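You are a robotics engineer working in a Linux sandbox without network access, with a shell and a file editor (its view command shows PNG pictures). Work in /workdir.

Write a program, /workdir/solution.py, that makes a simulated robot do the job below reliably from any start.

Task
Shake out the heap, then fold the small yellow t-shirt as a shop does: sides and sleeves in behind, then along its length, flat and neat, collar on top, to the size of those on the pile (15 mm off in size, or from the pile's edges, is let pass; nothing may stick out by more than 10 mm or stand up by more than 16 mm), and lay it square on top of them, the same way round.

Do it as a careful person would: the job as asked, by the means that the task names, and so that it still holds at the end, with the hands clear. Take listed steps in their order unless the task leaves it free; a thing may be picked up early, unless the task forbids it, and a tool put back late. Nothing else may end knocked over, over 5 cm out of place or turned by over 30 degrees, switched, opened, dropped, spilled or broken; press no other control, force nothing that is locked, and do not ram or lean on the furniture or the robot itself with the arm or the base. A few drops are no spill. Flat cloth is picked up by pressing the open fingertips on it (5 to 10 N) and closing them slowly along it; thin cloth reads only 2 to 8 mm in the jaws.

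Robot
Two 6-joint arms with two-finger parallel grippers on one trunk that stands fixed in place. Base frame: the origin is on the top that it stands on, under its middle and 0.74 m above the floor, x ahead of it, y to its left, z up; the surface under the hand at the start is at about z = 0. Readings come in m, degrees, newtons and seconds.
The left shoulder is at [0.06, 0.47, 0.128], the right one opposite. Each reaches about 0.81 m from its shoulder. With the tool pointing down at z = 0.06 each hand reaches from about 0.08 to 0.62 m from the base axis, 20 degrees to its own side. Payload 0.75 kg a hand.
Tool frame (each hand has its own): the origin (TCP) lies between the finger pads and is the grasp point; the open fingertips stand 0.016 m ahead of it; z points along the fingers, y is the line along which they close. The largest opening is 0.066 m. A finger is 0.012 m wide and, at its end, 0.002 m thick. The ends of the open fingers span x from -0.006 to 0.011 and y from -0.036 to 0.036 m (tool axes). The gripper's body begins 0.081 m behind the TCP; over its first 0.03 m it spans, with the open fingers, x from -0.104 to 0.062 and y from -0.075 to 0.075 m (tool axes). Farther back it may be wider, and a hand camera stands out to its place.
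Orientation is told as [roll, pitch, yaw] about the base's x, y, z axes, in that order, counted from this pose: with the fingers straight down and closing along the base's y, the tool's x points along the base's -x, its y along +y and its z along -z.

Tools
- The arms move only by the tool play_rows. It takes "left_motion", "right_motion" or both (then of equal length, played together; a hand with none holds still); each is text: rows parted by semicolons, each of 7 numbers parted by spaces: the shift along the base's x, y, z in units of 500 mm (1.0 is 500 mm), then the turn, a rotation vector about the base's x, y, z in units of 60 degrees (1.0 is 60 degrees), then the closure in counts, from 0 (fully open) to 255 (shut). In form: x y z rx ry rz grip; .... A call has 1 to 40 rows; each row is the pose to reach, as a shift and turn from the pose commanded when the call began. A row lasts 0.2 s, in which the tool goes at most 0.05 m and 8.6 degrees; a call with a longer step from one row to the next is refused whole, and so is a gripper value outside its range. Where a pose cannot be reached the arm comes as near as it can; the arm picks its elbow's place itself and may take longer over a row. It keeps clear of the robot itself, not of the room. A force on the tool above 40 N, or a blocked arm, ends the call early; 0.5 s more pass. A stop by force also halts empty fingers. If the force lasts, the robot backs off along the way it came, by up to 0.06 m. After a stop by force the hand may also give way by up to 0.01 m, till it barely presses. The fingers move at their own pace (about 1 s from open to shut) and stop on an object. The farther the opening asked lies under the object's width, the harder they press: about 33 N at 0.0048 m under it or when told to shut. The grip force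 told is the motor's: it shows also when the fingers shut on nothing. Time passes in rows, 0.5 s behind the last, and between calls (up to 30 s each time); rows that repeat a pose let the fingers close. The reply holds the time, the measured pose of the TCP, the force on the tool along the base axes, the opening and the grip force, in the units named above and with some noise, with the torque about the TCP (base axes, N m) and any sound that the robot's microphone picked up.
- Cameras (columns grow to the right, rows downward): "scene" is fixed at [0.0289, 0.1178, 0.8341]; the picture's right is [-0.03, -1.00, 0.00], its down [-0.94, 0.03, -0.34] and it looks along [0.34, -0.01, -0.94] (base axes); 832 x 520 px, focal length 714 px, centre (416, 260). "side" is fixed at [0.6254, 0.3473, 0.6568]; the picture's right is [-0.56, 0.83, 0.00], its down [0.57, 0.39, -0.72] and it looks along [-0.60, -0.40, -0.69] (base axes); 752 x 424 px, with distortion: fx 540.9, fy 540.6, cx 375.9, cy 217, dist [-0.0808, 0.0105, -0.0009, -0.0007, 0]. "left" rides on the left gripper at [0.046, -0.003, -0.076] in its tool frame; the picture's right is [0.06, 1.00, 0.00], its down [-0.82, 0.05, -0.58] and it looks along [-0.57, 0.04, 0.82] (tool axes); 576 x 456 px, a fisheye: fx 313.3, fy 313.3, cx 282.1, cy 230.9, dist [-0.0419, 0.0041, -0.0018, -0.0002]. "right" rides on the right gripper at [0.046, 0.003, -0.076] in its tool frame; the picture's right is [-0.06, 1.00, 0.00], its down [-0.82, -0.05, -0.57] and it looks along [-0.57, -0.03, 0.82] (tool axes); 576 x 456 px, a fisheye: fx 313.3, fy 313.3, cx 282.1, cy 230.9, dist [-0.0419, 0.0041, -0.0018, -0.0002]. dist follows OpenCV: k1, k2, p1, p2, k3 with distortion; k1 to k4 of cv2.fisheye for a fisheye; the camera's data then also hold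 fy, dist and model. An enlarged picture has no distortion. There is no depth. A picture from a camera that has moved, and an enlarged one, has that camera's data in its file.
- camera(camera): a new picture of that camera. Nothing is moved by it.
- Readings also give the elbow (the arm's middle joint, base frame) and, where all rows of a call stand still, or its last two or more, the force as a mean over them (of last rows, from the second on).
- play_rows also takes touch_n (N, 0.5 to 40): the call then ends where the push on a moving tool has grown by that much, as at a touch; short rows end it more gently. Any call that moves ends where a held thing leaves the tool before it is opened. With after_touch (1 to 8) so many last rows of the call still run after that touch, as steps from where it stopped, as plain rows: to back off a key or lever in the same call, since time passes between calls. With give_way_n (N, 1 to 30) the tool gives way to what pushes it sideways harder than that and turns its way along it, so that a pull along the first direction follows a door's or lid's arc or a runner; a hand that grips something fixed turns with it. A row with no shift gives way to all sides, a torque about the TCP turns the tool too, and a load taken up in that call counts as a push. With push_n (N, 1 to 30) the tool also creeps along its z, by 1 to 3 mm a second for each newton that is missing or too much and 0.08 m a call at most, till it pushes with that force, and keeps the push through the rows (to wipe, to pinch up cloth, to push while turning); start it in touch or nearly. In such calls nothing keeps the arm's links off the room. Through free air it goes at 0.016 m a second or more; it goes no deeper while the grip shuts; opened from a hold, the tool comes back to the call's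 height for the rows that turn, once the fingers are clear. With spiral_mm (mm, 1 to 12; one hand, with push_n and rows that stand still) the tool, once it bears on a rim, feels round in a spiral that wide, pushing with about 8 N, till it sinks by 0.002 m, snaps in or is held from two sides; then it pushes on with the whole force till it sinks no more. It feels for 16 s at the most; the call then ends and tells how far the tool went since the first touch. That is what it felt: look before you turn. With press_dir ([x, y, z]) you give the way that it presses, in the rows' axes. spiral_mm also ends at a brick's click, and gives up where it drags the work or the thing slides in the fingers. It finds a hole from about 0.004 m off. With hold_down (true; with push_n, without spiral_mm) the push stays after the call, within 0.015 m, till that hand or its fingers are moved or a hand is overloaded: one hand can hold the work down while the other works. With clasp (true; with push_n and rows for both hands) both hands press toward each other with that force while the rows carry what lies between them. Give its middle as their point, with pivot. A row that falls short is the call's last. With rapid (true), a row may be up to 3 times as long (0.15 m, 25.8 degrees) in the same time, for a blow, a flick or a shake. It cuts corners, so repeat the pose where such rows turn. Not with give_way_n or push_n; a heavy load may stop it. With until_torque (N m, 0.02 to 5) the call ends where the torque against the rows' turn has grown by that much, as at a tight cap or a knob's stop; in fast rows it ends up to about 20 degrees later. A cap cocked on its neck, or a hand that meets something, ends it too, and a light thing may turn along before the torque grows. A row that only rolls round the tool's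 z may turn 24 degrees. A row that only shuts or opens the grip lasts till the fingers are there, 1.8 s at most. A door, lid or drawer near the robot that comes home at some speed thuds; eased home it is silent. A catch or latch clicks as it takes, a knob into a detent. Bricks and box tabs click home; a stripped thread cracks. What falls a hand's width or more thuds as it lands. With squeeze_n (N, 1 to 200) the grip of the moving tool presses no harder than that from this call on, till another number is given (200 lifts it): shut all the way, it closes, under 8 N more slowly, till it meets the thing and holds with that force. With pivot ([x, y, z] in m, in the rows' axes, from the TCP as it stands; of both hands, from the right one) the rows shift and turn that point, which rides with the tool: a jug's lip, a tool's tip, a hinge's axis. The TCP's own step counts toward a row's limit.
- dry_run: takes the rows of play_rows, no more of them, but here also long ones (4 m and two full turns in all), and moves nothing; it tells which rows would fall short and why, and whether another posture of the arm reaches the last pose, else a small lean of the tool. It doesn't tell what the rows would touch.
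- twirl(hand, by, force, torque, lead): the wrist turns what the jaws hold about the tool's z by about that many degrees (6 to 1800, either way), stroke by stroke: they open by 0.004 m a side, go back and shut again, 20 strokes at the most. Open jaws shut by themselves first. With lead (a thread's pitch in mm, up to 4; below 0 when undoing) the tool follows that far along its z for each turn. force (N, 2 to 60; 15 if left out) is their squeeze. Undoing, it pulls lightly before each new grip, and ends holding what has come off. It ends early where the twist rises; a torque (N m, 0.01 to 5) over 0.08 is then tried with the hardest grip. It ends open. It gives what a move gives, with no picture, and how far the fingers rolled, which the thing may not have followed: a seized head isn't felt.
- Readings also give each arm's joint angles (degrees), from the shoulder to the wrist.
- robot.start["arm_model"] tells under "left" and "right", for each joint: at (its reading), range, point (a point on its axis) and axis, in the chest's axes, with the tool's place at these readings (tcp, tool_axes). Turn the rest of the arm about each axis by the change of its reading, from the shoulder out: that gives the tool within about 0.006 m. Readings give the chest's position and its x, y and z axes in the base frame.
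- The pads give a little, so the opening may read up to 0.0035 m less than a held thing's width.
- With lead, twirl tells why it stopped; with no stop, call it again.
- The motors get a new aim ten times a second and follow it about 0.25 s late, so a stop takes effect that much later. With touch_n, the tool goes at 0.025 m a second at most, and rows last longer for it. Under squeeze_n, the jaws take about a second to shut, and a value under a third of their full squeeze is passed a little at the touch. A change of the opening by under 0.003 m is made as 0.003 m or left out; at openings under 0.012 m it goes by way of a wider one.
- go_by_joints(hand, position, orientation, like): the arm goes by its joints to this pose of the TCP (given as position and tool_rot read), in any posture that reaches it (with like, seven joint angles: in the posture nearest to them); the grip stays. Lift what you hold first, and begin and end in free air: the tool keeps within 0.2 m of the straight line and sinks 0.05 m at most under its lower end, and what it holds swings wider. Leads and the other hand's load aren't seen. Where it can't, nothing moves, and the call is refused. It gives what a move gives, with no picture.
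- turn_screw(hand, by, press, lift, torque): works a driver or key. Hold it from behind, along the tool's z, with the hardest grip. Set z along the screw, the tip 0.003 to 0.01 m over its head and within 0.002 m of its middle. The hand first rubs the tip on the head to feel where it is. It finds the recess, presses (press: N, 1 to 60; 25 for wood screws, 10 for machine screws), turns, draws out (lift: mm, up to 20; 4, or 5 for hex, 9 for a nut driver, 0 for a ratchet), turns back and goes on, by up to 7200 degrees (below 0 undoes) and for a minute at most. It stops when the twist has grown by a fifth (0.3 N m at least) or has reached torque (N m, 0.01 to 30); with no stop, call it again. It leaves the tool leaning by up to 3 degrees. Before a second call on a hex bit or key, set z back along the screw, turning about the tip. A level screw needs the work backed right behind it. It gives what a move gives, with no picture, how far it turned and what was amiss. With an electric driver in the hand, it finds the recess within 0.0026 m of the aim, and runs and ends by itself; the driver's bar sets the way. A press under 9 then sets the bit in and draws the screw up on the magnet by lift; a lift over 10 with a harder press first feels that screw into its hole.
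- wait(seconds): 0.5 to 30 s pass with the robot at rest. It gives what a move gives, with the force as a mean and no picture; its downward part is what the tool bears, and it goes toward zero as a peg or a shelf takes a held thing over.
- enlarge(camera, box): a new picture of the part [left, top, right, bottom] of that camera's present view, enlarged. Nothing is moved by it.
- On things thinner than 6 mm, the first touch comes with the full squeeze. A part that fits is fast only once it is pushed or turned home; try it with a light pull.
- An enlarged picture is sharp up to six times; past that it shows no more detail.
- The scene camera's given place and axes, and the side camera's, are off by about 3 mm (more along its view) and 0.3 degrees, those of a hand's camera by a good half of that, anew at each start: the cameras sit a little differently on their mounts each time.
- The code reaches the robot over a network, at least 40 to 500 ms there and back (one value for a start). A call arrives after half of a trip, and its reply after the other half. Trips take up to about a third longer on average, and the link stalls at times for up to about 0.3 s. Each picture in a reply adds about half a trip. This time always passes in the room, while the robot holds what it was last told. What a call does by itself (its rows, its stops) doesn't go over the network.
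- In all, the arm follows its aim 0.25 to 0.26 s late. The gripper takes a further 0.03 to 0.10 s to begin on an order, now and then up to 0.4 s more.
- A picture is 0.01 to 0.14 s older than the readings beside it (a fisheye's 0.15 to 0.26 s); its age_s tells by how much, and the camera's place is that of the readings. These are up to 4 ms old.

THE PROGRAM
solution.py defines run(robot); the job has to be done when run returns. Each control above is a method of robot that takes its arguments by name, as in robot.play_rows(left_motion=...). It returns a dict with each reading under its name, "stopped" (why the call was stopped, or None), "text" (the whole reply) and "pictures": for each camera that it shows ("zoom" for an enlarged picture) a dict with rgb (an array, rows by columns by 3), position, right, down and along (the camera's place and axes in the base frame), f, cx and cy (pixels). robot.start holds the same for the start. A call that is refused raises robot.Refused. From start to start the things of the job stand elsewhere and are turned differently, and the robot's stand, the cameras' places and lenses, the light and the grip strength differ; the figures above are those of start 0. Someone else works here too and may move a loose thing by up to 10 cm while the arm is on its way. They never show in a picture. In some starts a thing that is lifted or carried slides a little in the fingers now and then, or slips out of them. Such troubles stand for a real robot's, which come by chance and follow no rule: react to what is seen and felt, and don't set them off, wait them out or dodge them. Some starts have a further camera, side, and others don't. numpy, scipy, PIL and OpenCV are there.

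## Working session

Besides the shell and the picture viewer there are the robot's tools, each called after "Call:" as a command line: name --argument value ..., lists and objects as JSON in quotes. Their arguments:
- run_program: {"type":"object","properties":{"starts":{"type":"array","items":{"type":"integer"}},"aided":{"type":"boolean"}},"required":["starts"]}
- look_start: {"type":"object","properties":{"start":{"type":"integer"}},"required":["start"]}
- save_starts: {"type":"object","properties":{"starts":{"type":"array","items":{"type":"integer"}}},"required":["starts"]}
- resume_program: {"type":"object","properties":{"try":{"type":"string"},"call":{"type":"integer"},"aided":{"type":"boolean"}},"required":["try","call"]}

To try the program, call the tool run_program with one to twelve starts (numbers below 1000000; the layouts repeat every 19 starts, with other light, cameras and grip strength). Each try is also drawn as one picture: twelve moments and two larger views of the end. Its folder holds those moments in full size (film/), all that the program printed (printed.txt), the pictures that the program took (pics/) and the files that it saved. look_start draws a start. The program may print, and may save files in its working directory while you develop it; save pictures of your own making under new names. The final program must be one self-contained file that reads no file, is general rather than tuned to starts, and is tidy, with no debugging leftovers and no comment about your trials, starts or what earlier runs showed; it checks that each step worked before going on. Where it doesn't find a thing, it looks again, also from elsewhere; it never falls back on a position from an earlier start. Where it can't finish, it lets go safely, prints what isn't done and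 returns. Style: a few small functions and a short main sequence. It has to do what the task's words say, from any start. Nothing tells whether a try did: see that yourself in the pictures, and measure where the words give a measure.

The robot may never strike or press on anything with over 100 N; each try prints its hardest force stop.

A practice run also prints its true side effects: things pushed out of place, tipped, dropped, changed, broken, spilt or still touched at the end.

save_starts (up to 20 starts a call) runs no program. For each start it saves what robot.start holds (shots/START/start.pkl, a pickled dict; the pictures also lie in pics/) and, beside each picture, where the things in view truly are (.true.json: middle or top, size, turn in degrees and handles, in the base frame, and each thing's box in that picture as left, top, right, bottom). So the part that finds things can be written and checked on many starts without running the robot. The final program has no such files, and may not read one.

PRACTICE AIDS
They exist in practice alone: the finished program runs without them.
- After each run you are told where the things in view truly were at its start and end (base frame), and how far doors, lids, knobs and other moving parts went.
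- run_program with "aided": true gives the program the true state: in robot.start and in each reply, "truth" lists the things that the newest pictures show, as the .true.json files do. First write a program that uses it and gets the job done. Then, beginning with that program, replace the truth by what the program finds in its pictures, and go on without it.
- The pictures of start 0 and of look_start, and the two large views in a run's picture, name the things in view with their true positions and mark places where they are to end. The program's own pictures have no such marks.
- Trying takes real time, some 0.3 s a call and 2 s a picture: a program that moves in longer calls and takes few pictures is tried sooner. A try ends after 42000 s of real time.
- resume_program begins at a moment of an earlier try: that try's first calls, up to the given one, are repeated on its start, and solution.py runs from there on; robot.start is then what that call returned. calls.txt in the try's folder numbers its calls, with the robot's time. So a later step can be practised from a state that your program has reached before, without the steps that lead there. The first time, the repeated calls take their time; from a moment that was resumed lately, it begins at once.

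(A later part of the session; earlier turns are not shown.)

```bash
cd /workdir; wc solution.py; cmp solution.py dev/solution_040.py; cat solution.py | sed -n 1,420p
```

```text
  965  5952 47213 solution.py
import time
from contextlib import suppress

import cv2
import numpy as np
from scipy import ndimage, optimize
from scipy.spatial.transform import Rotation as Rot

HANDS = ('left', 'right')
SIDE = {'left': 1, 'right': -1}
DOWN = np.array([0.0, 0.0, -1.0])
TIP = 0.016                      # fingertips ahead of the TCP
UPPER, FORE, HAND = 0.306, 0.30, 0.20
JAWS = 0.066
LEANS = np.array(sorted(np.arange(-40, 100, 0.5), key=abs))


class Mishap(Exception):
    """A step did not go as planned."""


# ---------------------------------------------------------------- geometry

def unit(v):
    return np.asarray(v, float) / (np.linalg.norm(v, axis=-1, keepdims=True) + 1e-12)


def dist(a, b):
    return np.linalg.norm(np.subtract(a, b), axis=-1)


def heading(v):
    return np.degrees(np.arctan2(v[1], v[0]))


def toward(deg):
    return np.array([np.cos(np.radians(deg)), np.sin(np.radians(deg))])


def near_angle(deg, to, period=360):
    return to + (deg - to + period / 2) % period - period / 2


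def placed(frame, points):
    """Points given as (ahead, left) in a frame (x, y, heading), in the base frame."""
    return np.asarray(points) @ [toward(frame[2]), toward(frame[2] + 90)] + frame[:2]


def within(frame, points):
    return (np.asarray(points) - frame[:2]) @ np.transpose([toward(frame[2]), toward(frame[2] + 90)])


def shifted(frame, ahead, left):
    return np.array([*placed(frame, (ahead, left)), frame[2]])


def close_to(frame, goal, metres, degrees):
    return dist(frame[:2], goal[:2]) < metres and abs(frame[2] - goal[2]) < degrees


def dotted(corners, gap=0.01):
    return np.vstack([np.linspace(a, b, max(1, round(dist(a, b) / gap)), endpoint=False)
                      for a, b in zip(corners[:-1], corners[1:])])


# ---------------------------------------------------------------- arms

def spot(xy, z, yaw, tilt=(0, 0)):
    """A waypoint: the fingertips' place, the yaw, and the way the fingers lean (degrees along x, y)."""
    return np.array([xy[0], xy[1], z, yaw, tilt[0], tilt[1]], float)


def tilted(tilt):
    return Rot.from_rotvec(np.asarray(tilt) @ [[0, -1, 0], [1, 0, 0]], degrees=True)


class Arms:
    """Moves the fingertips along waypoints, leaning the tool outward as far as the reach needs."""

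    def __init__(self, robot):
        self.robot, self.reading, self.began = robot, robot.start, time.time()
        self.shoulder = {h: np.add(robot.start['chest position'], robot.start['arm_model'][h]['point'][1])
                         for h in HANDS}
        self.gap = {h: JAWS for h in HANDS}
        self.pose, self.spot = {}, {}
        for h in HANDS:
            self.take_reading(h)

    def fingertips(self, h):
        rot = Rot.from_euler('xyz', self.reading[h + '_tool_rot'], True)
        return self.reading[h + '_position'] + TIP * rot.apply(DOWN), rot

    def take_reading(self, h):
        tips, rot = self.fingertips(h)
        z = rot.apply(DOWN)
        tilt = unit(z[:2]) * np.degrees(np.arccos(min(1, -z[2])))
        yaw = (tilted(tilt).inv() * rot).as_rotvec(degrees=True)[2]
        self.pose[h], self.spot[h] = (tips - TIP * z, rot), spot(tips, tips[2], near_angle(yaw, self.azimuth(h, tips)), tilt)

    def assume(self, h, w):
        """Count further moves from this waypoint."""
        self.pose[h], self.spot[h] = self.pose_at(h, w), w

    def azimuth(self, h, xy):
        return heading(xy[:2] - self.shoulder[h][:2])

    def radius(self, h, xy):
        return dist(xy[:2], self.shoulder[h][:2])

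    def pose_at(self, h, w):
        rots = tilted(w[4:] + LEANS[:, None] * toward(self.azimuth(h, w)))
        z = rots.apply(DOWN)
        wrist = w[:3] - (HAND + TIP) * z - self.shoulder[h]
        d = np.linalg.norm(wrist, axis=1)
        rise = np.arcsin(wrist[:, 2] / d) + np.arccos(np.minimum(1, (UPPER ** 2 + d ** 2 - FORE ** 2) / (2 * UPPER * d)))
        elbow = UPPER * np.c_[unit(wrist[:, :2]) * np.cos(rise)[:, None], np.sin(rise)]
        beyond = np.maximum(0, d - 0.585)
        cramped = ((unit(wrist - elbow) * z).sum(1) < -0.5) | (rise > np.radians(111))
        k = np.argmin(beyond + cramped)
        return w[:3] - TIP * z[k] - beyond[k] * unit(wrist[k]), rots[k] * Rot.from_euler('z', w[3], True)

    def call(self, control, hands, **arguments):
        try:
            self.reading = control(**arguments)
        except self.robot.Refused as refusal:
            for h in hands:
                self.take_reading(h)
            raise Mishap(f'a move was refused: {refusal}')

    def play(self, rows, **options):
        """rows: for each hand a list of (waypoint, opening)."""
        empty = not any(map(self.holds, rows)) or 'push_n' in options
        for first in range(0, len(next(iter(rows.values()))), 40):
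            motions = {}
            for h in rows:
                (p0, rot0), lines = self.pose[h], []
                for self.spot[h], self.gap[h] in rows[h][first:first + 40]:
                    p, rot = self.pose[h] = self.pose_at(h, self.spot[h])
                    numbers = [*(p - p0) / 0.5, *(rot * rot0.inv()).as_rotvec(degrees=True) / 60]
                    lines.append(' '.join(f'{v:.5f}' for v in numbers) + f' {255 * (1 - self.gap[h] / JAWS):.0f}')
                motions[h + '_motion'] = '; '.join(lines)
            self.call(self.robot.play_rows, rows, **motions, **options)
            if self.reading['stopped'] or 'out of reach' in self.reading['text']:
                for h in rows:
                    self.take_reading(h)
            if self.reading['stopped'] and not (empty and 'left the tool' in self.reading['stopped']):
                raise Mishap(self.reading['stopped'])

    def move(self, ways, step=0.045, gap=None, **options):
        """ways: for each hand as many waypoints; step: the longest row, for all legs or leg by leg."""
        rows = {h: [self.spot[h]] for h in ways}
        most = np.radians(24 if options.get('rapid') else 8)
        for leg, longest in enumerate(np.broadcast_to(step, len(next(iter(ways.values()))))):
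            for n in range(1, 80):
                lines = {h: np.linspace(rows[h][-1], ways[h][leg], n + 1) for h in ways}
                poses = [[self.pose_at(h, w) for w in lines[h]] for h in ways]
                if all(dist(a[0], b[0]) <= longest and (b[1] * a[1].inv()).magnitude() <= most
                       for line in poses for a, b in zip(line, line[1:])):
                    break
            for h in ways:
                rows[h].extend(lines[h][1:])
        self.play({h: [(w, self.gap[h] if gap is None else gap) for w in rows[h][1:]] for h in ways}, **options)

    def jump(self, h, w):
        self.assume(h, w)
        p, rot = self.pose[h]
        self.call(self.robot.go_by_joints, [h], hand=h, position=p.tolist(), orientation=rot.as_euler('xyz', True).tolist())

    def holds(self, h):
        return 0.0004 < self.reading[h + '_grip_width'] and self.gap[h] == 0

    def lag(self, h):
        return np.r_[self.pose[h][0] - self.reading[h + '_position'], 0, 0, 0]


PARK = {'left': spot((0.28, 0.47), 0.2, 0), 'right': spot((0.2, -0.3), 0.2, 50)}


def raised(w, z):
    return spot(w, z, w[3], w[4:])


def park(arms, hands=HANDS):
    arms.move({h: [raised(arms.spot[h], max(0.13, arms.spot[h][2])), PARK[h]] for h in hands})
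    for h in hands:
        arms.jump(h, PARK[h])


def let_go(arms, hands=HANDS, gap=0.04):
    arms.play({h: [(arms.spot[h], gap)] for h in hands})


def clear_hands(arms):
    let_go(arms, gap=0.05)
    park(arms)


def rocked(w, degrees):
    return spot(w, w[2], w[3], w[4:] + degrees * toward(w[3] + 90))


def level(arms, h, w, play):
    """The waypoint, leant and if need be turned so that the fingertips are level and can rock by so many degrees."""
    def uneven(choice):
        return abs(sum(arms.pose_at(h, rocked(choice, degrees))[1].apply([0, 1, 0])[2] for degrees in (play, -play)))
    swing = near_angle(arms.azimuth(h, w), w[3], 180) - w[3]
    choices = [spot(w, w[2], yaw, w[4:] + lean * toward(yaw)) for yaw in w[3] + swing * np.linspace(0, 1, 7)
               for lean in sorted(range(-35, 36, 5), key=abs)]
    return next((c for c in choices if uneven(c) < (0.04 if play else 0.12)), w)


def settle(arms, spots):
    """Feel the cloth with either fingertip in turn; gives the waypoints at which both bear on it alike."""
    spots, felt = {h: w + arms.lag(h) * [1, 1, 0, 0, 0, 0] for h, w in spots.items()}, []
    arms.move({h: [raised(rocked(w, 7), w[2] + up) for up in (0.025, 0.011)] for h, w in spots.items()}, 0.01)
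    for h, w in spots.items():
        arms.assume(h, rocked(w, 7))
    for rows in [7] * 7, [3.5, 0, -3.5] + [-7] * 4:
        arms.move({h: [rocked(w, degrees) for degrees in rows] for h, w in spots.items()}, push_n=5, press_dir=DOWN.tolist())
        felt.append({h: arms.fingertips(h) for h in spots})
    for h, w in spots.items():
        (z0, slope0), (z1, slope1) = ((tips[h][0][2], tips[h][1].apply([0, 1, 0])[2]) for tips in felt)
        spots[h] = rocked(w, 7 * np.clip((z1 - z0) / (arms.gap[h] / 2 + 0.002) / (abs(slope1 - slope0) + 1e-6), -1, 1))
    return spots


def shut(arms, spots, push):
    for _ in range(3):
        arms.play({h: [(v, arms.gap[h]) for v in ((arms.spot[h] + w) / 2, w, w, w, w)] + [(w, 0)] for h, w in spots.items()},
                  push_n=push, press_dir=DOWN.tolist())
        if not arms.reading['stopped']:
            break


def touch_down(arms, spots, gap, evenly):
    spots = {h: level(arms, h, raised(w, w[2] + 0.003), 7 * evenly) for h, w in spots.items()}
    arms.move({h: [raised(w, 0.13), raised(w, w[2] + 0.03), raised(w, w[2] + 0.03 * evenly)] for h, w in spots.items()},
              [0.048, 0.045, 0.015], gap)
    return settle(arms, spots) if evenly else spots


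def pinch(arms, spots, gap=0.04, middle=None, evenly=False):
    """Press the open fingertips on the cloth and shut them; after a miss try wider, and nearer the middle if given."""
    spots = touch_down(arms, spots, gap, evenly)
    for wider in 0.008, 0.016, 0.016:
        shut(arms, spots, 8)
        spots = {h: w for h, w in spots.items() if arms.reading[h + '_grip_width'] < 0.0012}
        if not spots:
            return
        arms.play({h: [(raised(w, w[2] + 0.045), opening) for opening in (0, 0, min(JAWS, gap + wider))] for h, w in spots.items()})
        if middle is not None:
            spots = {h: np.r_[w[:2] + 0.01 * unit(middle - w[:2]), w[2:]] for h, w in spots.items()}
        arms.move({h: [w] for h, w in spots.items()}, 0.015)
    raise Mishap('the fingers caught no cloth')


def posed(hold, frame, z=0, shift=(0, 0), tilt=(0, 0)):
    """The hands' waypoints for a hold, which gives them within a frame."""
    return {h: spot(placed(frame, w[:2] + shift), w[2] + z, w[3] + frame[2], placed((0, 0, frame[2]), w[4:] + tilt))
            for h, w in hold.items()}


def carry(arms, hold, stations, step=0.04, trim=0, **options):
    """Move a hold through stations; trim is the share of the hands' present lag to make up for."""
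    arms.move({h: [posed(hold, *station)[h] + trim * arms.lag(h) for station in stations] for h in hold}, step, **options)
    if any(arms.gap[h] == 0 and not arms.holds(h) for h in hold):
        raise Mishap('the cloth slipped from the fingers')


# ---------------------------------------------------------------- seeing

def project(cam, points):
    d = np.asarray(points, float) - cam['position']
    x, y, z = d @ cam['right'], d @ cam['down'], d @ cam['along']
    if cam.get('model') == 'fisheye':
        r = np.hypot(x, y) + 1e-9
        a = np.arctan2(r, z)
        s = a * np.polyval([*cam['dist'][::-1], 1], a * a) / r
    else:
        s = 1 / np.maximum(z, 1e-3)
        if cam.get('model') == 'radial':
            s = s * np.polyval([*cam['dist'][1::-1], 1], (x * x + y * y) * s * s)
    return np.stack([cam['f'] * x * s + cam['cx'], cam['f'] * y * s + cam['cy']], -1)


MAP_CORNER, MAP_SIZE = np.array([0.70, 0.65]), (900, 660)      # a plan of the table, 1 mm a pixel


def to_map(xy):
    return (MAP_CORNER - xy)[..., ::-1] * 1000


def from_map(uv):
    return MAP_CORNER - np.asarray(uv)[..., ::-1] / 1000


GRID = from_map(np.dstack(np.meshgrid(*map(np.arange, MAP_SIZE))))


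def plan_view(cam, z, grid=GRID):
    uv = project(cam, np.dstack([grid, np.full(grid.shape[:2], z)]))
    return cv2.remap(cam['rgb'], uv.astype('f4'), None, cv2.INTER_LINEAR)


def sample(plan, xy):
    return ndimage.map_coordinates(plan, np.moveaxis(to_map(xy), -1, 0)[::-1], order=1, mode='nearest')


def largest(maybe, sure):
    maybe = cv2.morphologyEx(maybe.astype('u1'), cv2.MORPH_OPEN, np.ones((3, 3)))
    n, parts = cv2.connectedComponents(cv2.morphologyEx(maybe, cv2.MORPH_CLOSE, np.ones((5, 5))))
    sizes = np.bincount(parts[sure & (parts > 0)], minlength=n)
    return ndimage.binary_fill_holes((parts == np.argmax(sizes)) & (sizes.max() > 2000))


def channels(rgb, blur):
    return cv2.GaussianBlur(rgb.astype('f4'), (0, 0), blur).transpose(2, 0, 1)


def yellowness(rgb, blur):
    r, g, b = channels(rgb, blur)
    return (np.minimum(r, g) - b) / (np.maximum(r, g) + 12) * ((g > 0.45 * r) & (g < 1.1 * r))


def yellow(plan, first):
    """The largest yellow patch; pale or glaring cloth counts where the table looked paler in the first plan."""
    now, table = yellowness(plan, 1), yellowness(first, 2)
    table[ndimage.maximum_filter(table, 21) > 0.45] = 0
    least = ndimage.maximum_filter(table, 7).clip(0.04) + np.interp(plan[..., 0], [170, 215], [0.2, 0.07])
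    return largest((now > 0.38) | (now > least) & (abs(GRID[..., 1] - 0.07) < 0.25), now > 0.38)


def green(plan, _):
    r, g, b = channels(plan, 2)
    tint = (g - 0.65 * r - 0.35 * b) / (g + 6)
    mask = (tint > np.median(tint[g > 0]) + 0.1) & (GRID[..., 1] > 0)
    return largest(mask, mask)


class Patch:
    """A shape on the table: its outline, and the distance from it (negative inside)."""

    def __init__(self, mask):
        self.area = mask.sum() / 1e6
        self.middle = GRID[mask].mean(0)
        self.outline = from_map(max(cv2.findContours(mask.astype('u1'), cv2.RETR_EXTERNAL, cv2.CHAIN_APPROX_NONE)[0], key=len)[:, 0])
        self.field = (ndimage.distance_transform_edt(~mask) - ndimage.distance_transform_edt(mask)) / 1000

    def off(self, xy):
        return sample(self.field, xy)

    def nearest(self, xy):
        return self.outline[np.argmin(dist(self.outline, xy))]

    def tip(self, score, inset=0.016):
        """A point just inside the outline where the score is highest."""
        end = self.outline[np.argmax(score)]
        return end + inset * unit(GRID[(dist(GRID, end) < 0.035) & (self.field < 0)].mean(0) - end)


class Pattern:
    """A symmetric outline, given by the named parts of its left half, in order from far to near."""

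    def __init__(self, **half):
        half = {name: dotted(corners, 0.005 if name == 'collar' else 0.012) for name, corners in half.items()}
        self.parts = {name: np.vstack([points, points * [1, -1]]) for name, points in half.items()}
        line = np.vstack(list(half.values()))
        beside = line + 0.022 * unit(np.gradient(line, axis=0)) @ [[0, -1], [1, 0]]
        self.points, self.around = (np.vstack([points, points * [1, -1]]) for points in (line, beside[::2]))

    def fit(self, patch, headings=range(-180, 180, 4)):
        """The frame in which the pattern best matches the patch, and how much of each part matches."""
        def misfit(angle):
            on, around = (placed((0, 0, angle), points) for points in (self.points, self.around))
            origins = np.vstack([patch.outline[::6] - anchor for anchor in (on[0], on[-1])])
            cost = (np.minimum(abs(patch.off(origins[:, None] + on)), 0.015).mean(1)
                    + np.clip(0.008 - patch.off(origins[:, None] + around), 0, 0.025).mean(1))
            return cost.min(), *origins[np.argmin(cost)], angle
        frame = optimize.least_squares(lambda f: patch.off(placed(f, self.points)), min(map(misfit, headings))[1:],
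                                       loss='cauchy', f_scale=0.004, x_scale=[0.01, 0.01, 3]).x
        return frame, {name: np.mean(abs(patch.off(placed(frame, part))) < 0.01) for name, part in self.parts.items()}


# The flat shirt as (ahead, left) from the top of its collar, and a folded one from its middle.
CUFF, ARMPIT, HEM = (-0.105, 0.232), (-0.168, 0.147), (-0.385, 0.145)
SHIRT = Pattern(collar=[(-0.011, 0), (-0.008, 0.03), (0, 0.05), (-0.012, 0.06), (-0.02, 0.077)],
                shoulders=[(-0.02, 0.077), (-0.042, 0.125), (-0.07, 0.18)],
                sleeves=[(-0.07, 0.18), CUFF, (-0.178, 0.184), ARMPIT], sides=[ARMPIT, HEM], hem=[HEM, (HEM[0], 0)])
BODY = Pattern(sides=[(-0.22, HEM[1]), HEM], hem=[HEM, (HEM[0], 0)])
FOLDED = Pattern(collar=[(0.089, 0), (0.09, 0.03), (0.094, 0.046), (0.087, 0.054), (0.08, 0.073), (0.068, 0.084)],
                 sides=[(0.068, 0.084), (0.053, 0.085), (-0.078, 0.08)],
                 fold=[(-0.078, 0.08), (-0.091, 0.066), (-0.098, 0.018), (-0.098, 0)])

CAMERAS = ('scene', 'side', 'left')
FIRST = {}                       # the fixed cameras' pictures before anything is moved


def usable(arms, cameras=CAMERAS):
    return [c for c in cameras if (not arms.holds(c) if c in HANDS else c in arms.robot.start['pictures'])]


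def look(arms, camera, about=None, width=None):
    """A picture, enlarged to a width round the place if one is given; a hand goes there for it and comes back."""
    if camera in HANDS:
        back, view = arms.spot[camera], spot((max(0.24, about[0] - 0.1), np.clip(about[1], 0.05, 0.48)), 0.27, 0)
        arms.move({camera: [raised(back, 0.2), view, view]}, gap=JAWS)
    picture = arms.robot.camera(camera=camera)['pictures'][camera]
    if width:
        size = np.array(picture['rgb'].shape[1::-1])
        half = size * min(0.5, width / 2 * picture['f'] / dist(about, picture['position']) / size[0])
        uv = np.clip(project(picture, about), half, size - half)
        picture = arms.robot.enlarge(camera=camera, box=[int(v) for v in (*(uv - half), *(uv + half))])['pictures']['zoom']
    if camera in HANDS:
        arms.move({camera: [raised(back, 0.2), back]})
    return picture


def see(arms, colour, z, cameras=CAMERAS, about=(0.38, 0.08)):
    """The patch of that colour, whose edges lie at height z; further cameras fill in what the first one misses."""
    mask, blind = np.zeros(GRID.shape[:2], bool), True
```

```bash
cd /workdir; sed -n 420,965p solution.py
```

```text
    mask, blind = np.zeros(GRID.shape[:2], bool), True
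    for camera in usable(arms, cameras):
        picture = look(arms, camera, about)
        plan, first = plan_view(picture, z), plan_view(FIRST.get(camera, picture), z)
        in_view = ndimage.binary_erosion(ndimage.binary_fill_holes(plan.any(-1)), iterations=3, border_value=1)
        mask = mask | blind & in_view & colour(plan, first)
        if mask.any():
            blind, about = blind & ~in_view, GRID[mask].mean(0)
            if not (blind & ndimage.binary_dilation(mask, iterations=2)).any():
                break
    mask = largest(mask, mask)
    if not mask.any():
        raise Mishap(f'nothing {colour.__name__} is in sight')
    return Patch(mask)


def edges(patch, frame, aheads):
    """Where the patch's left and right edges lie within the frame, at places along it."""
    ahead, left = within(frame, patch.outline).T
    return np.array([[end(left[abs(ahead - a) < 0.003], initial=0) for a in aheads] for end in (np.max, np.min)])


def bounds(patch, facing):
    """The frame and the size of the rectangle round the patch that is parallel to its middle line."""
    frame = np.array([*patch.middle, facing])
    for _ in range(2):
        along = np.linspace(-0.35, 0.3, 20) * np.ptp(within(frame, patch.outline)[:, 0])
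        frame[2] += np.degrees(np.polyfit(along, edges(patch, frame, along).mean(0), 1)[0])
    seen = within(frame, patch.outline)
    return shifted(frame, *(seen.max(0) + seen.min(0)) / 2), np.ptp(seen, axis=0)


def neckline(picture, frame, z, step=0.0005):
    """How clearly the collar's front seam shows below the shirt's far end; 0 if cloth sticks out beside it, None if out of view."""
    plan = plan_view(picture, z, placed(frame, np.dstack(np.mgrid[0.03:-0.12:-step, 0.09:-0.09:-step])))
    cloth = yellowness(plan, 2) > 0.25
    shirt = largest(cloth, cloth)
    edge = np.argmax(shirt.any(1))
    if not 10 < edge < 130 or not plan[edge - 10, 180].any() or cloth[edge + 80:edge + 160, 100:260].mean() < 0.98:
        return None
    dark = ndimage.gaussian_filter(np.log(plan[edge:edge + 170, 70:290, 1] + 10.0), (1.3, 3), order=(2, 0))
    depth, middle, radius, across = np.mgrid[0.053:0.079:step, -0.028:0.028:29j, 0.035:0.06:4j, -0.026:0.026:27j]
    seams = ndimage.map_coordinates(dark, [(depth - across ** 2 / (2 * radius)) / step, (0.055 - middle - across) / step], order=1)
    clearness = np.percentile(seams, 30, axis=-1) / np.median(abs(dark[80:]))
    far_end = 0.09 - step * np.flatnonzero(shirt[edge + 8]) - middle[..., 0].flat[clearness.argmax()]
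    return clearness.max() if all(abs(far_end) < 0.067) else 0


def collar_on_top(arms, frame, z):
    """Whether the front of the collar shows, with no cloth beyond it; the frame lies at the collar's top."""
    for camera in usable(arms):
        clearness = neckline(look(arms, camera, [*placed(frame, (-0.05, 0)), z], 0.3), frame, z)
        if clearness is not None:
            return clearness > 3
    raise Mishap('the collar is not in sight')


def pleat(picture, shirt, frame):
    """How clearly a pleat, or an edge that leaves a lower layer uncovered, runs along the folded shirt."""
    grid = np.dstack(np.mgrid[0.055:-0.11:-0.0005, 0.11:-0.11:-0.0005])
    plan, inside = plan_view(picture, 0.052, placed(frame, grid)), -shirt.off(placed(frame, grid))
    dark = ndimage.gaussian_filter(np.log(plan[..., 1] + 10.0), (8, 1.5), order=(0, 2))
    dark = dark[ndimage.minimum_filter(plan.any(-1), 41) & (inside > 0.012) & ((inside < 0.025) | (grid[..., 0] < 0.02))]
    return dark.max() / np.median(abs(dark)) if len(dark) else 0


# ---------------------------------------------------------------- shaking out

FLAT = np.array([0.515, 0.045, 0])         # where both hands reach both fold lines
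LANE = np.array([(0.15, -0.08), (0.6, 0.22)])


def draw_out(arms, over, lane):
    """Lift the shirt with the left hand, shake it and trail it along a lane."""
    h = 'left'
    high, dip, first = spot((0.27, 0.03), 0.58, -60), spot((0.27, 0.03), 0.48, -60), spot(lane[0], 0.48, -60)
    arms.move({h: [spot(over, 0.25, -60), high]})
    arms.move({h: [dip, high, dip, high, high]}, 0.14, rapid=True)
    arms.move({h: [raised(first, 0.5), first, first, spot((0.1, 0.9) @ lane, 0.06, -60), spot(lane[1], 0.02, -60)]},
              [0.04, 0.04, 0.04, 0.028, 0.014])
    if not arms.holds(h):
        raise Mishap('the cloth slipped from the fingers')


def trail(arms, shirt, xy):
    """Draw the shirt out from one point until it lies long; gives the end still held and the loose end."""
    h = 'left'
    for tries_left in 2, 1, 0:
        inward = GRID[(dist(GRID, shirt.nearest(xy)) < 0.05) & (shirt.field < 0)].mean(0)
        pinch(arms, {h: spot(xy, 0, near_angle(heading(inward - xy) + 90, arms.azimuth(h, xy), 180))}, middle=shirt.middle)
        draw_out(arms, (xy + shirt.middle) / 2, LANE)
        shirt = see(arms, yellow, 0.004)
        xy = shirt.tip(dist(shirt.outline, LANE[1]))
        if dist(xy, LANE[1]) > 0.33:
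            return shirt, LANE[1], xy
        let_go(arms, [h], 0.045)
        arms.move({h: [spot(LANE[1], 0.13, -60)]})
    raise Mishap('the heap stays bunched')


def spread(arms, shirt, left, right):
    """Take the shirt by two points, shake it out between the hands and lay it down away from the robot."""
    yaw = {h: 0 if arms.holds(h) else -90 * SIDE[h] for h in HANDS}
    def hold(span):
        return {h: spot((0, SIDE[h] * span / 2), 0, yaw[h]) for h in HANDS}
    start, above = np.array([*(left + right) / 2, near_angle(heading(left - right) - 90, 0)]), np.array([0.3, 0.06, 0])
    pinch(arms, {h: w for h, w in posed(hold(dist(left, right)), start).items() if not arms.holds(h)}, middle=shirt.middle)
    carry(arms, hold(min(dist(left, right), 0.415)), [((start + above) / 2, 0.2)], 0.045)
    wide = hold(min(dist(left, right) + 0.03, 0.415))
    carry(arms, wide, [(above, 0.44)], 0.045)
    carry(arms, wide, [(above, 0.38, (0.07, 0)), (above, 0.45)] * 2 + [(above, 0.44)], 0.14, rapid=True)
    carry(arms, wide, [(above, z, (-0.15, 0)) for z in (0.4, 0.36, 0.33)] + [(above, 0.012, (0.24, 0))], [0.035] * 3 + [0.03])
    let_go(arms)
    park(arms)


def lift_hem(arms, frame, corners, z):
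    """Raise the hem so that the collar falls out, and draw the shirt back to the folding place."""
    def hold(inward):
        return {h: spot(corners[h] - (0, inward * SIDE[h]), 0, 0) for h in HANDS}
    bunched = np.clip((0.249 - dist(*corners.values())) / 2, 0, 0.012)
    lifted = hold(0.016 - bunched)
    pinch(arms, posed(hold(0.004), frame), 0.038, frame[:2])
    carry(arms, lifted, [(FLAT, 0.16, (0.21, 0)), (FLAT, 0.27, (0.28, 0)), (FLAT, 0.32, (0.37, 0)), (FLAT, z, (0.36, 0))])
    carry(arms, lifted, [(FLAT, 0.2, (0.18, 0)), (FLAT, 0.05, (0.05, 0), (15, 0)), (FLAT, 0.004, (0, 0), (15, 0))], [0.04, 0.04, 0.025])
    let_go(arms, gap=0.044)
    carry(arms, hold(-bunched), [(FLAT, 0.012, (-0.004, 0), (10, 0))], 0.01)
    park(arms)


def turn_over(arms, shirt, frame):
    """Swing the shirt a quarter turn by its sleeves, and spread it again with the hands changed over."""
    hold = {h: spot((-0.088, 0.158 * SIDE[h]), 0, -45 * SIDE[h]) for h in HANDS}
    swung = np.array([0.35, 0.01, -90])
    pinch(arms, posed(hold, frame), 0.038, shirt.middle)
    carry(arms, hold, [(frame, 0.15), (np.array([0.42, 0.08, -30]), 0.33), (swung, 0.33, (-0.05, 0)), (swung, 0.27, (-0.05, 0)),
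                       (swung, 0.012, (0.088, 0))], [0.04, 0.04, 0.04, 0.03, 0.03])
    let_go(arms)
    park(arms)
    shirt = see(arms, yellow, 0.004)
    spread(arms, shirt, *(shirt.tip(-dist(shirt.outline, placed(swung, (0.05, -0.35 * SIDE[h])))) for h in HANDS))


def lies_flat(shirt, frame, match, body, square):
    across = within(frame, shirt.outline)[:, 1]
    return (match['collar'] > 0.55 and match['collar'] + match['shoulders'] > 1.3 and min(square.values()) > 0.8
            and close_to(frame, body, 0.022, 5) and min(across.max(), -across.min()) > 0.16)


def loose_end(arms, shirt, turn):
    """A point that stands out from the heap; from turn to turn it is sought on other sides."""
    side, reach = [(-150, 0.6), (-150, 0.6), (-130, 0.69), (-150, 0.6), (-60, 0.66)][turn % 5]
    far = np.maximum(0, dist(shirt.outline, arms.shoulder['left'][:2]) - reach)
    core = shirt.outline.mean(0) - 0.1 * toward(side) * (shirt.area > 0.04)
    return shirt.tip(dist(shirt.outline, core) - 3 * far, 0.013)


def free_hem(shirt, body, square, just_spread):
    """The hem's corners within the body's frame, if they lie free toward the robot."""
    seen = within(body, shirt.outline)
    hem = {h: seen[np.argmax(seen @ [-1, SIDE[h]] - (seen[:, 0] > -0.3))] + (0.018, -0.018 * SIDE[h]) for h in HANDS}
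    opened = shirt.area > 0.095 or just_spread and 0.21 < dist(*hem.values()) < 0.28
    return abs(body[2]) < 35 and shirt.area > 0.066 and min(square.values()) > (0.5 if opened else 0.72) and hem


def free_cuffs(arms, shirt, frame, match):
    """The sleeves' ends, if the collar lies free toward the robot and both are within reach."""
    cuffs = [shirt.tip(shirt.outline @ toward(frame[2] - 75 * SIDE[h])) for h in HANDS]
    return (match['collar'] + match['shoulders'] > 1.4 and abs(frame[2]) > 105 and shirt.area > 0.055
            and dist(*cuffs) > 0.31 and all(arms.radius(h, xy) < 0.65 for h, xy in zip(HANDS, cuffs)) and cuffs)


def shake_out(arms):
    """Work until the shirt lies flat, front up, in the folding place; gives its shape and frame."""
    lifts, trails, last = 0, 0, None
    for _ in range(16):
        shirt = see(arms, yellow, 0.004)
        (frame, match), (body, square) = SHIRT.fit(shirt), BODY.fit(shirt, range(-24, 25, 4))
        flat = lies_flat(shirt, frame, match, body, square) and close_to(frame, FLAT, 0.045, 8)
        if flat and collar_on_top(arms, frame, 0.005):
            return shirt, frame
        hem, cuffs = free_hem(shirt, body, square, last == 'cuffs'), free_cuffs(arms, shirt, frame, match)
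        try:
            if flat and last != 'mishap':
                lifts, last = 0, 'cuffs'
                turn_over(arms, shirt, frame)
            elif hem and lifts < 3 and last != 'mishap':
                lifts, last = lifts + 1, 'hem'
                lift_hem(arms, body, hem, (0.32, 0.38, 0.35)[lifts - 1])
            elif cuffs and last != 'mishap':
                lifts, last = 0, 'cuffs'
                spread(arms, shirt, *cuffs)
            else:
                lifts, trails, last = 0, trails + 1, 'trail'
                spread(arms, *trail(arms, shirt, loose_end(arms, shirt, trails - 1)))
        except Mishap as trouble:
            print(f'Taking a new hold: {trouble}.')
            clear_hands(arms)
            last = None if last == 'trail' else 'mishap'
    raise Mishap('the shirt would not lie flat')


# ---------------------------------------------------------------- folding

STRIP = 0.148                              # the width with the sides folded in; it spreads to the pile's when folded across
TAPER = 0.026                              # each side closes in toward the hem, so that the hem hides under the shoulders
LENGTH = 0.208                             # of the upper half, to cover the hem
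PILE_SIZE, PILE_TOP = np.array([0.199, 0.18]), 0.041


class Setting:
    """A measure that is corrected by the errors seen on the cloth, less and less with each of them."""

    def __init__(self, value, weight=1):
        self.value, self.weight = value, weight

    def correct(self, error):
        self.weight += 1
        self.value -= error / self.weight


class Aims:
    """Where the hands are sent to fold the shirt and to lay it down."""

    def __init__(self):
        self.middle = Setting(0.005)       # the middle between the side folds, left of the collar
        self.half = Setting(0.0715)        # their distance from it at the chest
        self.taper = Setting(TAPER, 2)
        self.upper = Setting(0.196)        # from the top of the collar to the fold across
        self.ahead = Setting(0.005)        # beyond the shirt's place on the pile

    def side_fold(self, along):
        return self.half.value + self.taper.value * (along + 0.13)


def haste(arms):
    """From 0, while there is time to be particular, to 1, when there is none for another attempt."""
    worked = arms.reading['time_s']
    clock_after_next = (time.time() - arms.began) * (1 + 800 / (worked + 100))
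    return max(np.interp(worked, (1000, 3500), (0, 1)), np.interp(clock_after_next, (17000, 22000), (0, 1)))


def pair(half, left, right):
    """A hold from both sides, the fingers leaning inward by so many degrees."""
    return {'left': spot((0, half), 0, -90, (0, -left)), 'right': spot((0, -half), 0, 90, (0, right))}


def fold_side(arms, shirt, frame, goal, s, aims):
    """Lift the shirt along a fold line, so that the side and sleeve hang, and lay it down over them."""
    line = np.arange(-0.45, 0.03, 0.001)
    line = line[shirt.off(placed(frame, np.c_[line, s * aims.side_fold(line)])) < 0]
    if len(line) < 320:
        raise Mishap('the shirt has not stayed flat')
    ends, floor = dict(zip(HANDS[::s], (line[-1] - 0.036, line[0] + 0.027))), dict.fromkeys(HANDS, 0)
    def hold(stretch, droop=0):
        return {h: spot((a + stretch * s * SIDE[h], s * aims.side_fold(a)), floor[h] - droop * (s != SIDE[h]), 0) for h, a in ends.items()}
    def station(z, inward, tilt=28, where=goal):
        return where, z, (0, -s * inward), (0, -s * tilt)
    more, droop = (0.025, 0) if s < 0 else (0, 0.018)          # the second swing is smaller, so as not to pull at the first side
    pinch(arms, posed(hold(0), frame), 0.036, placed(frame, (-0.2, s * aims.side_fold(-0.2))), evenly=True)
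    floor = {h: arms.fingertips(h)[0][2] for h in HANDS}
    carry(arms, hold(0.002, droop), [station(0.1, 0.055, 18, frame), station(0.175 + more, 0.13 + more)], 0.03)
    carry(arms, hold(0.002, droop), [station(0.162 + more, 0.16 + more)] * 3 + [station(0.138, 0.15 + more)], 0.025, trim=1)
    for numbers in (0.075, 0.098 + more), (0.034, 0.055), (0.014, 0.013):
        carry(arms, hold(0.004), [station(*numbers)], 0.02, trim=1)
    let_go(arms, gap=0.02)
    carry(arms, hold(0.004), [station(0.06, -0.009, 25)], 0.018, trim=1)
    park(arms)
    return see(arms, yellow, 0.008)


def fold_sides(arms, shirt, frame, aims):
    """Fold both sides and sleeves in behind; gives the strip that is left."""
    goal, along = np.array([FLAT[0], -0.004, 0]), np.linspace(-0.35, -0.06, 30)
    shirt = fold_side(arms, shirt, shifted(frame, 0, aims.middle.value) + (0, 0, 1), goal, -1, aims)
    middle = edges(shirt, goal, along)[1] + aims.side_fold(along)
    slope, offset = np.polyfit(along, middle, 1)
    frame = shifted(goal, 0, offset) + (0, 0, np.degrees(slope))
    if np.ptp(middle - slope * along) > 0.022 or not close_to(frame, goal, 0.045, 10):
        raise Mishap('the first side is not folded straight')
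    return fold_side(arms, shirt, frame, frame, 1, aims)


def collar_offset(shirt, strip):
    """How far to the left of the strip's middle the collar lies."""
    shifts, collar = np.mgrid[0.17:0.22:0.001, -0.05:0.05:0.002].reshape(2, -1).T, SHIRT.parts['collar']
    points = placed(strip, collar[abs(collar[:, 1]) < 0.056] * (1, 0.9) + shifts[:, None])
    return shifts[np.argmin(np.minimum(abs(shirt.off(points)), 0.008).mean(1)), 1] - 0.003


def check_strip(arms, shirt, aims):
    """Measure the shirt with its sides folded in; gives its frame."""
    (strip, size), along = bounds(shirt, 0), np.linspace(0.155, -0.155, 32)
    left, right = edges(shirt, strip, along)
    width, lopsided = np.median((left - right)[:19]), collar_offset(shirt, strip) - np.median((left + right)[:19]) / 2
    if min(left - right) < 0.105 or size[0] < 0.365 or size[1] > 0.195:
        raise Mishap('the sides are not folded in')
    print(f'Sides folded in to {width * 1000:.0f} mm, the collar {lopsided * 1000:+.0f} mm from the middle.')
    aims.middle.correct(-np.clip(lopsided, -0.012, 0.012))
    aims.half.correct(np.clip(width - STRIP, -0.012, 0.012) / 2)
    aims.taper.correct(np.clip(np.polyfit(along, (left - right) / 2, 1)[0] - TAPER, -0.02, 0.02))
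    if haste(arms) < 1 and (abs(width - STRIP) > 0.011 or abs(lopsided) > 0.018 or size[1] > 0.176):
        raise Mishap('the sides are not folded in evenly')
    return strip


def sight_fingers(arms, strip):
    """Rest the fingertips on the shirt; gives how far from their readings the camera sees them."""
    hold, around, seen = pair(0.036, 47, 47), np.dstack(np.mgrid[-0.05:0.05:0.00025, -0.05:0.05:0.00025]), []
    touch_down(arms, posed(hold, strip), JAWS, True)
    picture = look(arms, 'scene', [*strip[:2], 0], 0.3)
    for h in HANDS:
        middle, rot = arms.fingertips(h)
        tips = (middle + rot.apply([(0.003, s * (JAWS / 2 + 0.001), 0) for s in (1, -1)]))[:, :2]
        tint = yellowness(plan_view(picture, 0.006, tips[np.argmin(dist(tips, picture['position'][:2]))] + around), 2)
        dark = tint < 0.62 * np.percentile(tint, 80)
        pointed = ndimage.gaussian_filter(1.0 - dark, 24) * largest(dark, dark) * (abs(around) < (0.03, 0.02)).all(-1)
        if pointed.max() > 0.71:
            seen.append(around.reshape(-1, 2)[pointed.argmax()])
    carry(arms, hold, [(strip, 0.06)], 0.02)
    park(arms)
    return 0.85 * np.mean(seen or [(0, 0)], axis=0)


def lay_down(arms, hold, frame):
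    """Draw the hanging halves back over the pile's far edge, so that they land together, the hem half underneath."""
    def station(ahead, z, tilt=0):
        return frame, PILE_TOP + z, (ahead, 0), (tilt, 0)
    for stations in [(0.11, 0.23), (0.143, 0.21)], [(0.145, 0.172), (0.115, 0.16)], [(0.06, 0.138)], [(-0.006, 0.097, 5)]:
        carry(arms, hold, [station(*numbers) for numbers in stations], 0.022, trim=1)
    carry(arms, hold, [station(-0.05, 0.05, 12), station(-0.07, 0.022, 20)], 0.022, trim=0.6)


def misplaced(arms, pile):
    """How far ahead and to the left of its place the collar end lies, and its width, as seen past the hands."""
    seen = within(pile, see(arms, yellow, 0.058, CAMERAS[:2]).outline)
    ahead, left = seen[seen[:, 0] > 0.02].T
    if len(left) == 0 or not 0.13 < np.ptp(left) < 0.23:
        return 0, 0, PILE_SIZE[1]
    return 0.75 * (ahead.max() - 0.105), (left.max() + left.min()) / 2 + 0.003, np.ptp(left)


def fold_onto(arms, shirt, pile, sighted, aims):
    """Hang the strip from its middle and lay it on the pile, again and again till it lies square."""
    def hold(half):
        return {h: w + spot((0.001 * SIDE[h], 0) - sighted, 0, 0) for h, w in pair(half, 36, 47).items()}
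    strip, size = bounds(shirt, 0)
    if size[0] < 0.365 or size[1] > 0.195 or abs(strip[2]) > 20:
        raise Mishap('the folded sides have come undone')
    crease = shifted(strip, size[0] / 2 - aims.upper.value, edges(shirt, strip, (-0.035, 0, 0.035)).mean())
    pinch(arms, posed(hold(0.019), crease), 0.056, evenly=True)
    held = {h: raised(w, arms.fingertips(h)[0][2] - 0.007) for h, w in hold(0.018).items()}
    carry(arms, hold(0.017), [(crease, 0.06), (crease, 0.285)], 0.03)
    mend = np.array([aims.ahead.value, 0.004, 0])
    for lay in range(4):
        aim = shifted(shifted(pile, mend[0] - 0.08, mend[1]) + (0, 0, mend[2]), 0.08, 0)
        lay_down(arms, held, aim)
        ahead, left, width = misplaced(arms, pile)
        if lay == 0:
            aims.ahead.correct(np.clip(ahead, -0.01, 0.01))
        if lay == 3 or width > 0.189 or width > 0.167 and abs(ahead) < 0.005 and abs(left) + abs(width - 0.176) / 2 < 0.009:
            break
        carry(arms, held, [(aim, PILE_TOP + 0.06, (-0.04, 0), (12, 0)), (aim, PILE_TOP + 0.19, (0.07, 0))], 0.025, trim=1)
        mend = np.clip(mend - (ahead, 0.2 * left, 290 * left), (-0.01, -0.012, -7), (0.02, 0.016, 7))
    let_go(arms, gap=0.024)
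    carry(arms, hold(0.035), [(aim, PILE_TOP + 0.07, (-0.095, 0), (15, 0))], 0.015, trim=1)
    carry(arms, pair(0.12, 0, 0), [(aim, PILE_TOP + 0.14, (-0.07, 0))])
    park(arms)


def flatten(arms, pile):
    """Pat the folded shirt down with the open fingertips."""
    places = placed(pile, [(a, b) for a in (-0.053, 0.038) for b in (0, -0.03, 0.03, 0.059, -0.059)] + [(0.015, 0)])
    pats = [spot(xy, PILE_TOP + up, pile[2] - 90) for xy in places for up in (0.063, 0.026, 0.008, 0.008, 0.063)]
    arms.move({'left': [raised(pats[0], 0.16)] + pats}, 0.048, 0.048)
    park(arms, ['left'])


def check_fold(arms, shirt, pile, aims):
    """Measure the folded shirt against the pile under it."""
    frame, size = bounds(shirt, pile[2])
    seen, across = within(pile, shirt.outline), within(frame, shirt.outline)[:, 1]
    overhang = np.array([seen.max(0), -seen.min(0)]) - PILE_SIZE / 2
    flare = abs(np.median(edges(shirt, frame, np.linspace(-0.075, 0.06, 28)), axis=1) - (across.max(), across.min()))
    print(f'Folded to {size[0] * 1000:.0f} x {size[1] * 1000:.0f} mm, up to {abs(overhang).max() * 1000:.0f} mm off the edges of the pile.')
    excess = size - PILE_SIZE - 0.003                      # an outline is seen a little too wide all round
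    collar_shows = collar_on_top(arms, shifted(frame, size[0] / 2, 0), 0.055)
    aims.half.correct(np.clip(excess[1], -0.02, 0.02) / 4)
    aims.upper.correct(np.clip(size[0] - LENGTH, -0.006, 0.006) if collar_shows else -0.006)
    if not collar_shows:
        raise Mishap('the collar end does not lie neatly over the hem')
    if max(*abs(excess), *flare - 0.001, abs(overhang - 0.001).max()) > 0.011 + 0.003 * haste(arms) or abs(frame[2] - pile[2]) > 7:
        raise Mishap('the folded shirt does not match the pile')
    if pleat(look(arms, 'scene', [*pile[:2], 0.05], 0.42), shirt, frame) > 15 + 12 * haste(arms):
        raise Mishap('the folded shirt does not lie smooth')


def take_off(arms, pile):
    """Take a badly laid shirt away from the pile and put it down beside it."""
    for _ in range(4):
        shirt = see(arms, yellow, 0.03)
        if shirt.off(pile[None, :2])[0] > 0.085:
            return
        xy, z = placed(pile, (0.045, -0.045)), PILE_TOP + 0.004
        if shirt.off(xy[None])[0] > -0.01:
            xy = shirt.tip(dist(shirt.outline, pile[:2]))
            z = z * (abs(within(pile, xy)) < PILE_SIZE / 2 + 0.02).all()
        with suppress(Mishap):
            pinch(arms, {'left': spot(xy, z, -60)}, middle=shirt.middle)
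            draw_out(arms, xy, np.array([(0.15, -0.07), (0.5, -0.04)]))
        clear_hands(arms)


# ---------------------------------------------------------------- the pile

class Pile:
    """The folded shirts: the frame in which they lie, and the one in which they belong. The left hand moves them."""

    def __init__(self, arms):
        self.arms, self.home = arms, None
        self.frame = np.array([*arms.shoulder['left'][:2] + (0.3, -0.05), 0])          # where the search begins

    def away(self):
        return self.home is not None and not close_to(self.frame, self.home, 0.036, 22)

    def find(self, colour):
        """Fit the outline of the top shirt, seen with the fixed cameras or else with the left hand's."""
        h, arms, about, facing = 'left', self.arms, self.frame, round(self.frame[2])
        aside = spot((0.11, 0.18), 0.1, -70) if about[1] > 0.26 else PARK[h]
        arms.move({h: [raised(arms.spot[h], 0.17), raised(aside, 0.17), aside, aside]}, gap=JAWS)
        for cameras in CAMERAS, [h], [h]:
            with suppress(Mishap):
                patch = see(arms, colour, 0.03 if colour is green else 0.05, cameras, about)
                about, (frame, match) = patch.middle, FOLDED.fit(patch, range(facing - 56, facing + 57, 4))
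                if patch.area > 0.025 and np.mean(list(match.values())) > (0.7 if colour is green else 0.5):
                    self.frame, self.home = frame, frame if self.home is None else self.home
                    return
        raise Mishap('the pile is not to be found')

    def slide(self, goal, colour=green):
        """Slide the pile by pressing lightly on its top."""
        h, arms = 'left', self.arms
        self.find(colour)
        for slack in 0.02, 0.03, 0.036, 0.036:
            on, turn = spot(self.frame, PILE_TOP + (0.003 if colour is green else 0.012), -40), goal[2] - self.frame[2]
            arms.move({h: [raised(arms.spot[h], 0.15), raised(on, 0.13), raised(on, on[2] + 0.02), on]}, [0.048, 0.048, 0.045, 0.01], JAWS)
            self.frame = goal
            with suppress(Mishap):
                arms.move({h: [on] * 6 + [spot(goal, on[2], on[3] + turn)] * 2}, 0.014, push_n=11)
            park(arms, [h])
            self.find(colour)
            if close_to(self.frame, goal, slack, 12):
                return
        raise Mishap('the pile would not slide')

    def push(self, goal, way):
        """Push the pile along an arc by its lowest shirt; way is the side pushed toward, in degrees from the collar."""
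        def behind(frame, back):
            facing = frame[2] + way
            return spot(frame[:2] - back * toward(facing), 0.012, frame[2] - way, 32 * toward(facing))
        h, arms, now, half = 'left', self.arms, self.frame, 0.085 if way else 0.094
        bend = (now + goal) / 2
        bend[:2] = now[:2] + dist(now[:2], goal[:2]) / 2 * toward(now[2] + way)
        arc = [behind((1 - t) ** 2 * now + 2 * t * (1 - t) * bend + t * t * goal, half) for t in np.linspace(0, 1, 5)]
        start, off = behind(now, half + 0.035), raised(behind(goal, half + 0.035), 0.025)
        try:
            arms.move({h: [raised(arms.spot[h], 0.17), raised(start, 0.17), raised(start, 0.04), start]}, [0.048] * 3 + [0.015], JAWS)
            arms.move({h: arc + [arc[-1], off, raised(off, 0.17)]}, [0.012] + [0.018] * 6 + [0.045])
        except Mishap:
            arms.move({h: [arms.spot[h] + spot(-0.03 * toward(now[2] + way), 0.015, 0)]}, 0.015)
        self.frame = goal
        self.find(yellow)

    def push_home(self):
        """Push the pile back to its place from the side, which leaves the top shirt untouched."""
        if not self.away():
            return
        home, stalls = self.home, 0
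        for _ in range(8):
            now = self.frame
            turn = np.clip(2 * heading(home - now) - 180 - now[2], home[2] - 8, home[2] + 8) - now[2]
            ahead, left = within(now + (0, 0, turn / 2), home[:2])
            if dist(now[:2], home[:2]) < 0.025 or max(ahead, left) < 0.02 or stalls > 1:
                break
            if now[1] < 0.22:
                self.push(np.array([now[0] + 0.01, 0.265, now[2] + 8]), 90)
            elif ahead > min(0.03, left):
                self.push(shifted(now, ahead, 0), 0)
            else:
                self.push(np.array([*home[:2], now[2] + np.clip(turn - 5, -220 * left, 220 * left)]), 90)
            stalls += close_to(self.frame, now, 0.008, 5)
        if self.away():
            self.slide(home, yellow)


# ---------------------------------------------------------------- the job

def begin(arms, pile):
    """Bring the hands out of the cameras' way, and clear the folding place of an earlier attempt."""
    if FIRST:
        clear_hands(arms)
    else:
        for h in HANDS:
            arms.jump(h, PARK[h])
        FIRST.update({camera: look(arms, camera) for camera in usable(arms, CAMERAS[:2])})
    if pile.away():
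        take_off(arms, pile.frame)
        pile.slide(pile.home)
        park(arms, ['left'])


def fold_shirt(arms, pile, aims):
    """From a heap to a folded shirt on the pile, which is drawn within reach of both hands for that."""
    begin(arms, pile)
    shirt, frame = shake_out(arms)
    strip = check_strip(arms, fold_sides(arms, shirt, frame, aims), aims)
    sighted = sight_fingers(arms, strip)
    pile.slide(np.array([0.29, strip[1] + 0.186, -15]))
    fold_onto(arms, see(arms, yellow, 0.008), pile.frame, sighted, aims)
    flatten(arms, pile.frame)
    check_fold(arms, see(arms, yellow, 0.052), pile.frame, aims)


def fold_till_neat(arms, pile):
    aims = Aims()
    for tries_left in reversed(range(20)):
        try:
            return fold_shirt(arms, pile, aims)
        except Mishap as trouble:
            if not tries_left or haste(arms) == 1:
                clear_hands(arms)
                raise
            print(f'Beginning again: {trouble}.')


def run(robot):
    FIRST.clear()
    arms = Arms(robot)
    pile = Pile(arms)
    for name, step in [('folding the shirt neatly onto the pile', lambda: fold_till_neat(arms, pile)),
                       ('leaving the pile in its place', pile.push_home), ('clearing the hands', lambda: clear_hands(arms))]:
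        try:
            step()
            print(f'Done: {name}.')
        except (Mishap, robot.Refused) as trouble:
            print(f'Not done: {name} ({trouble}).')
```

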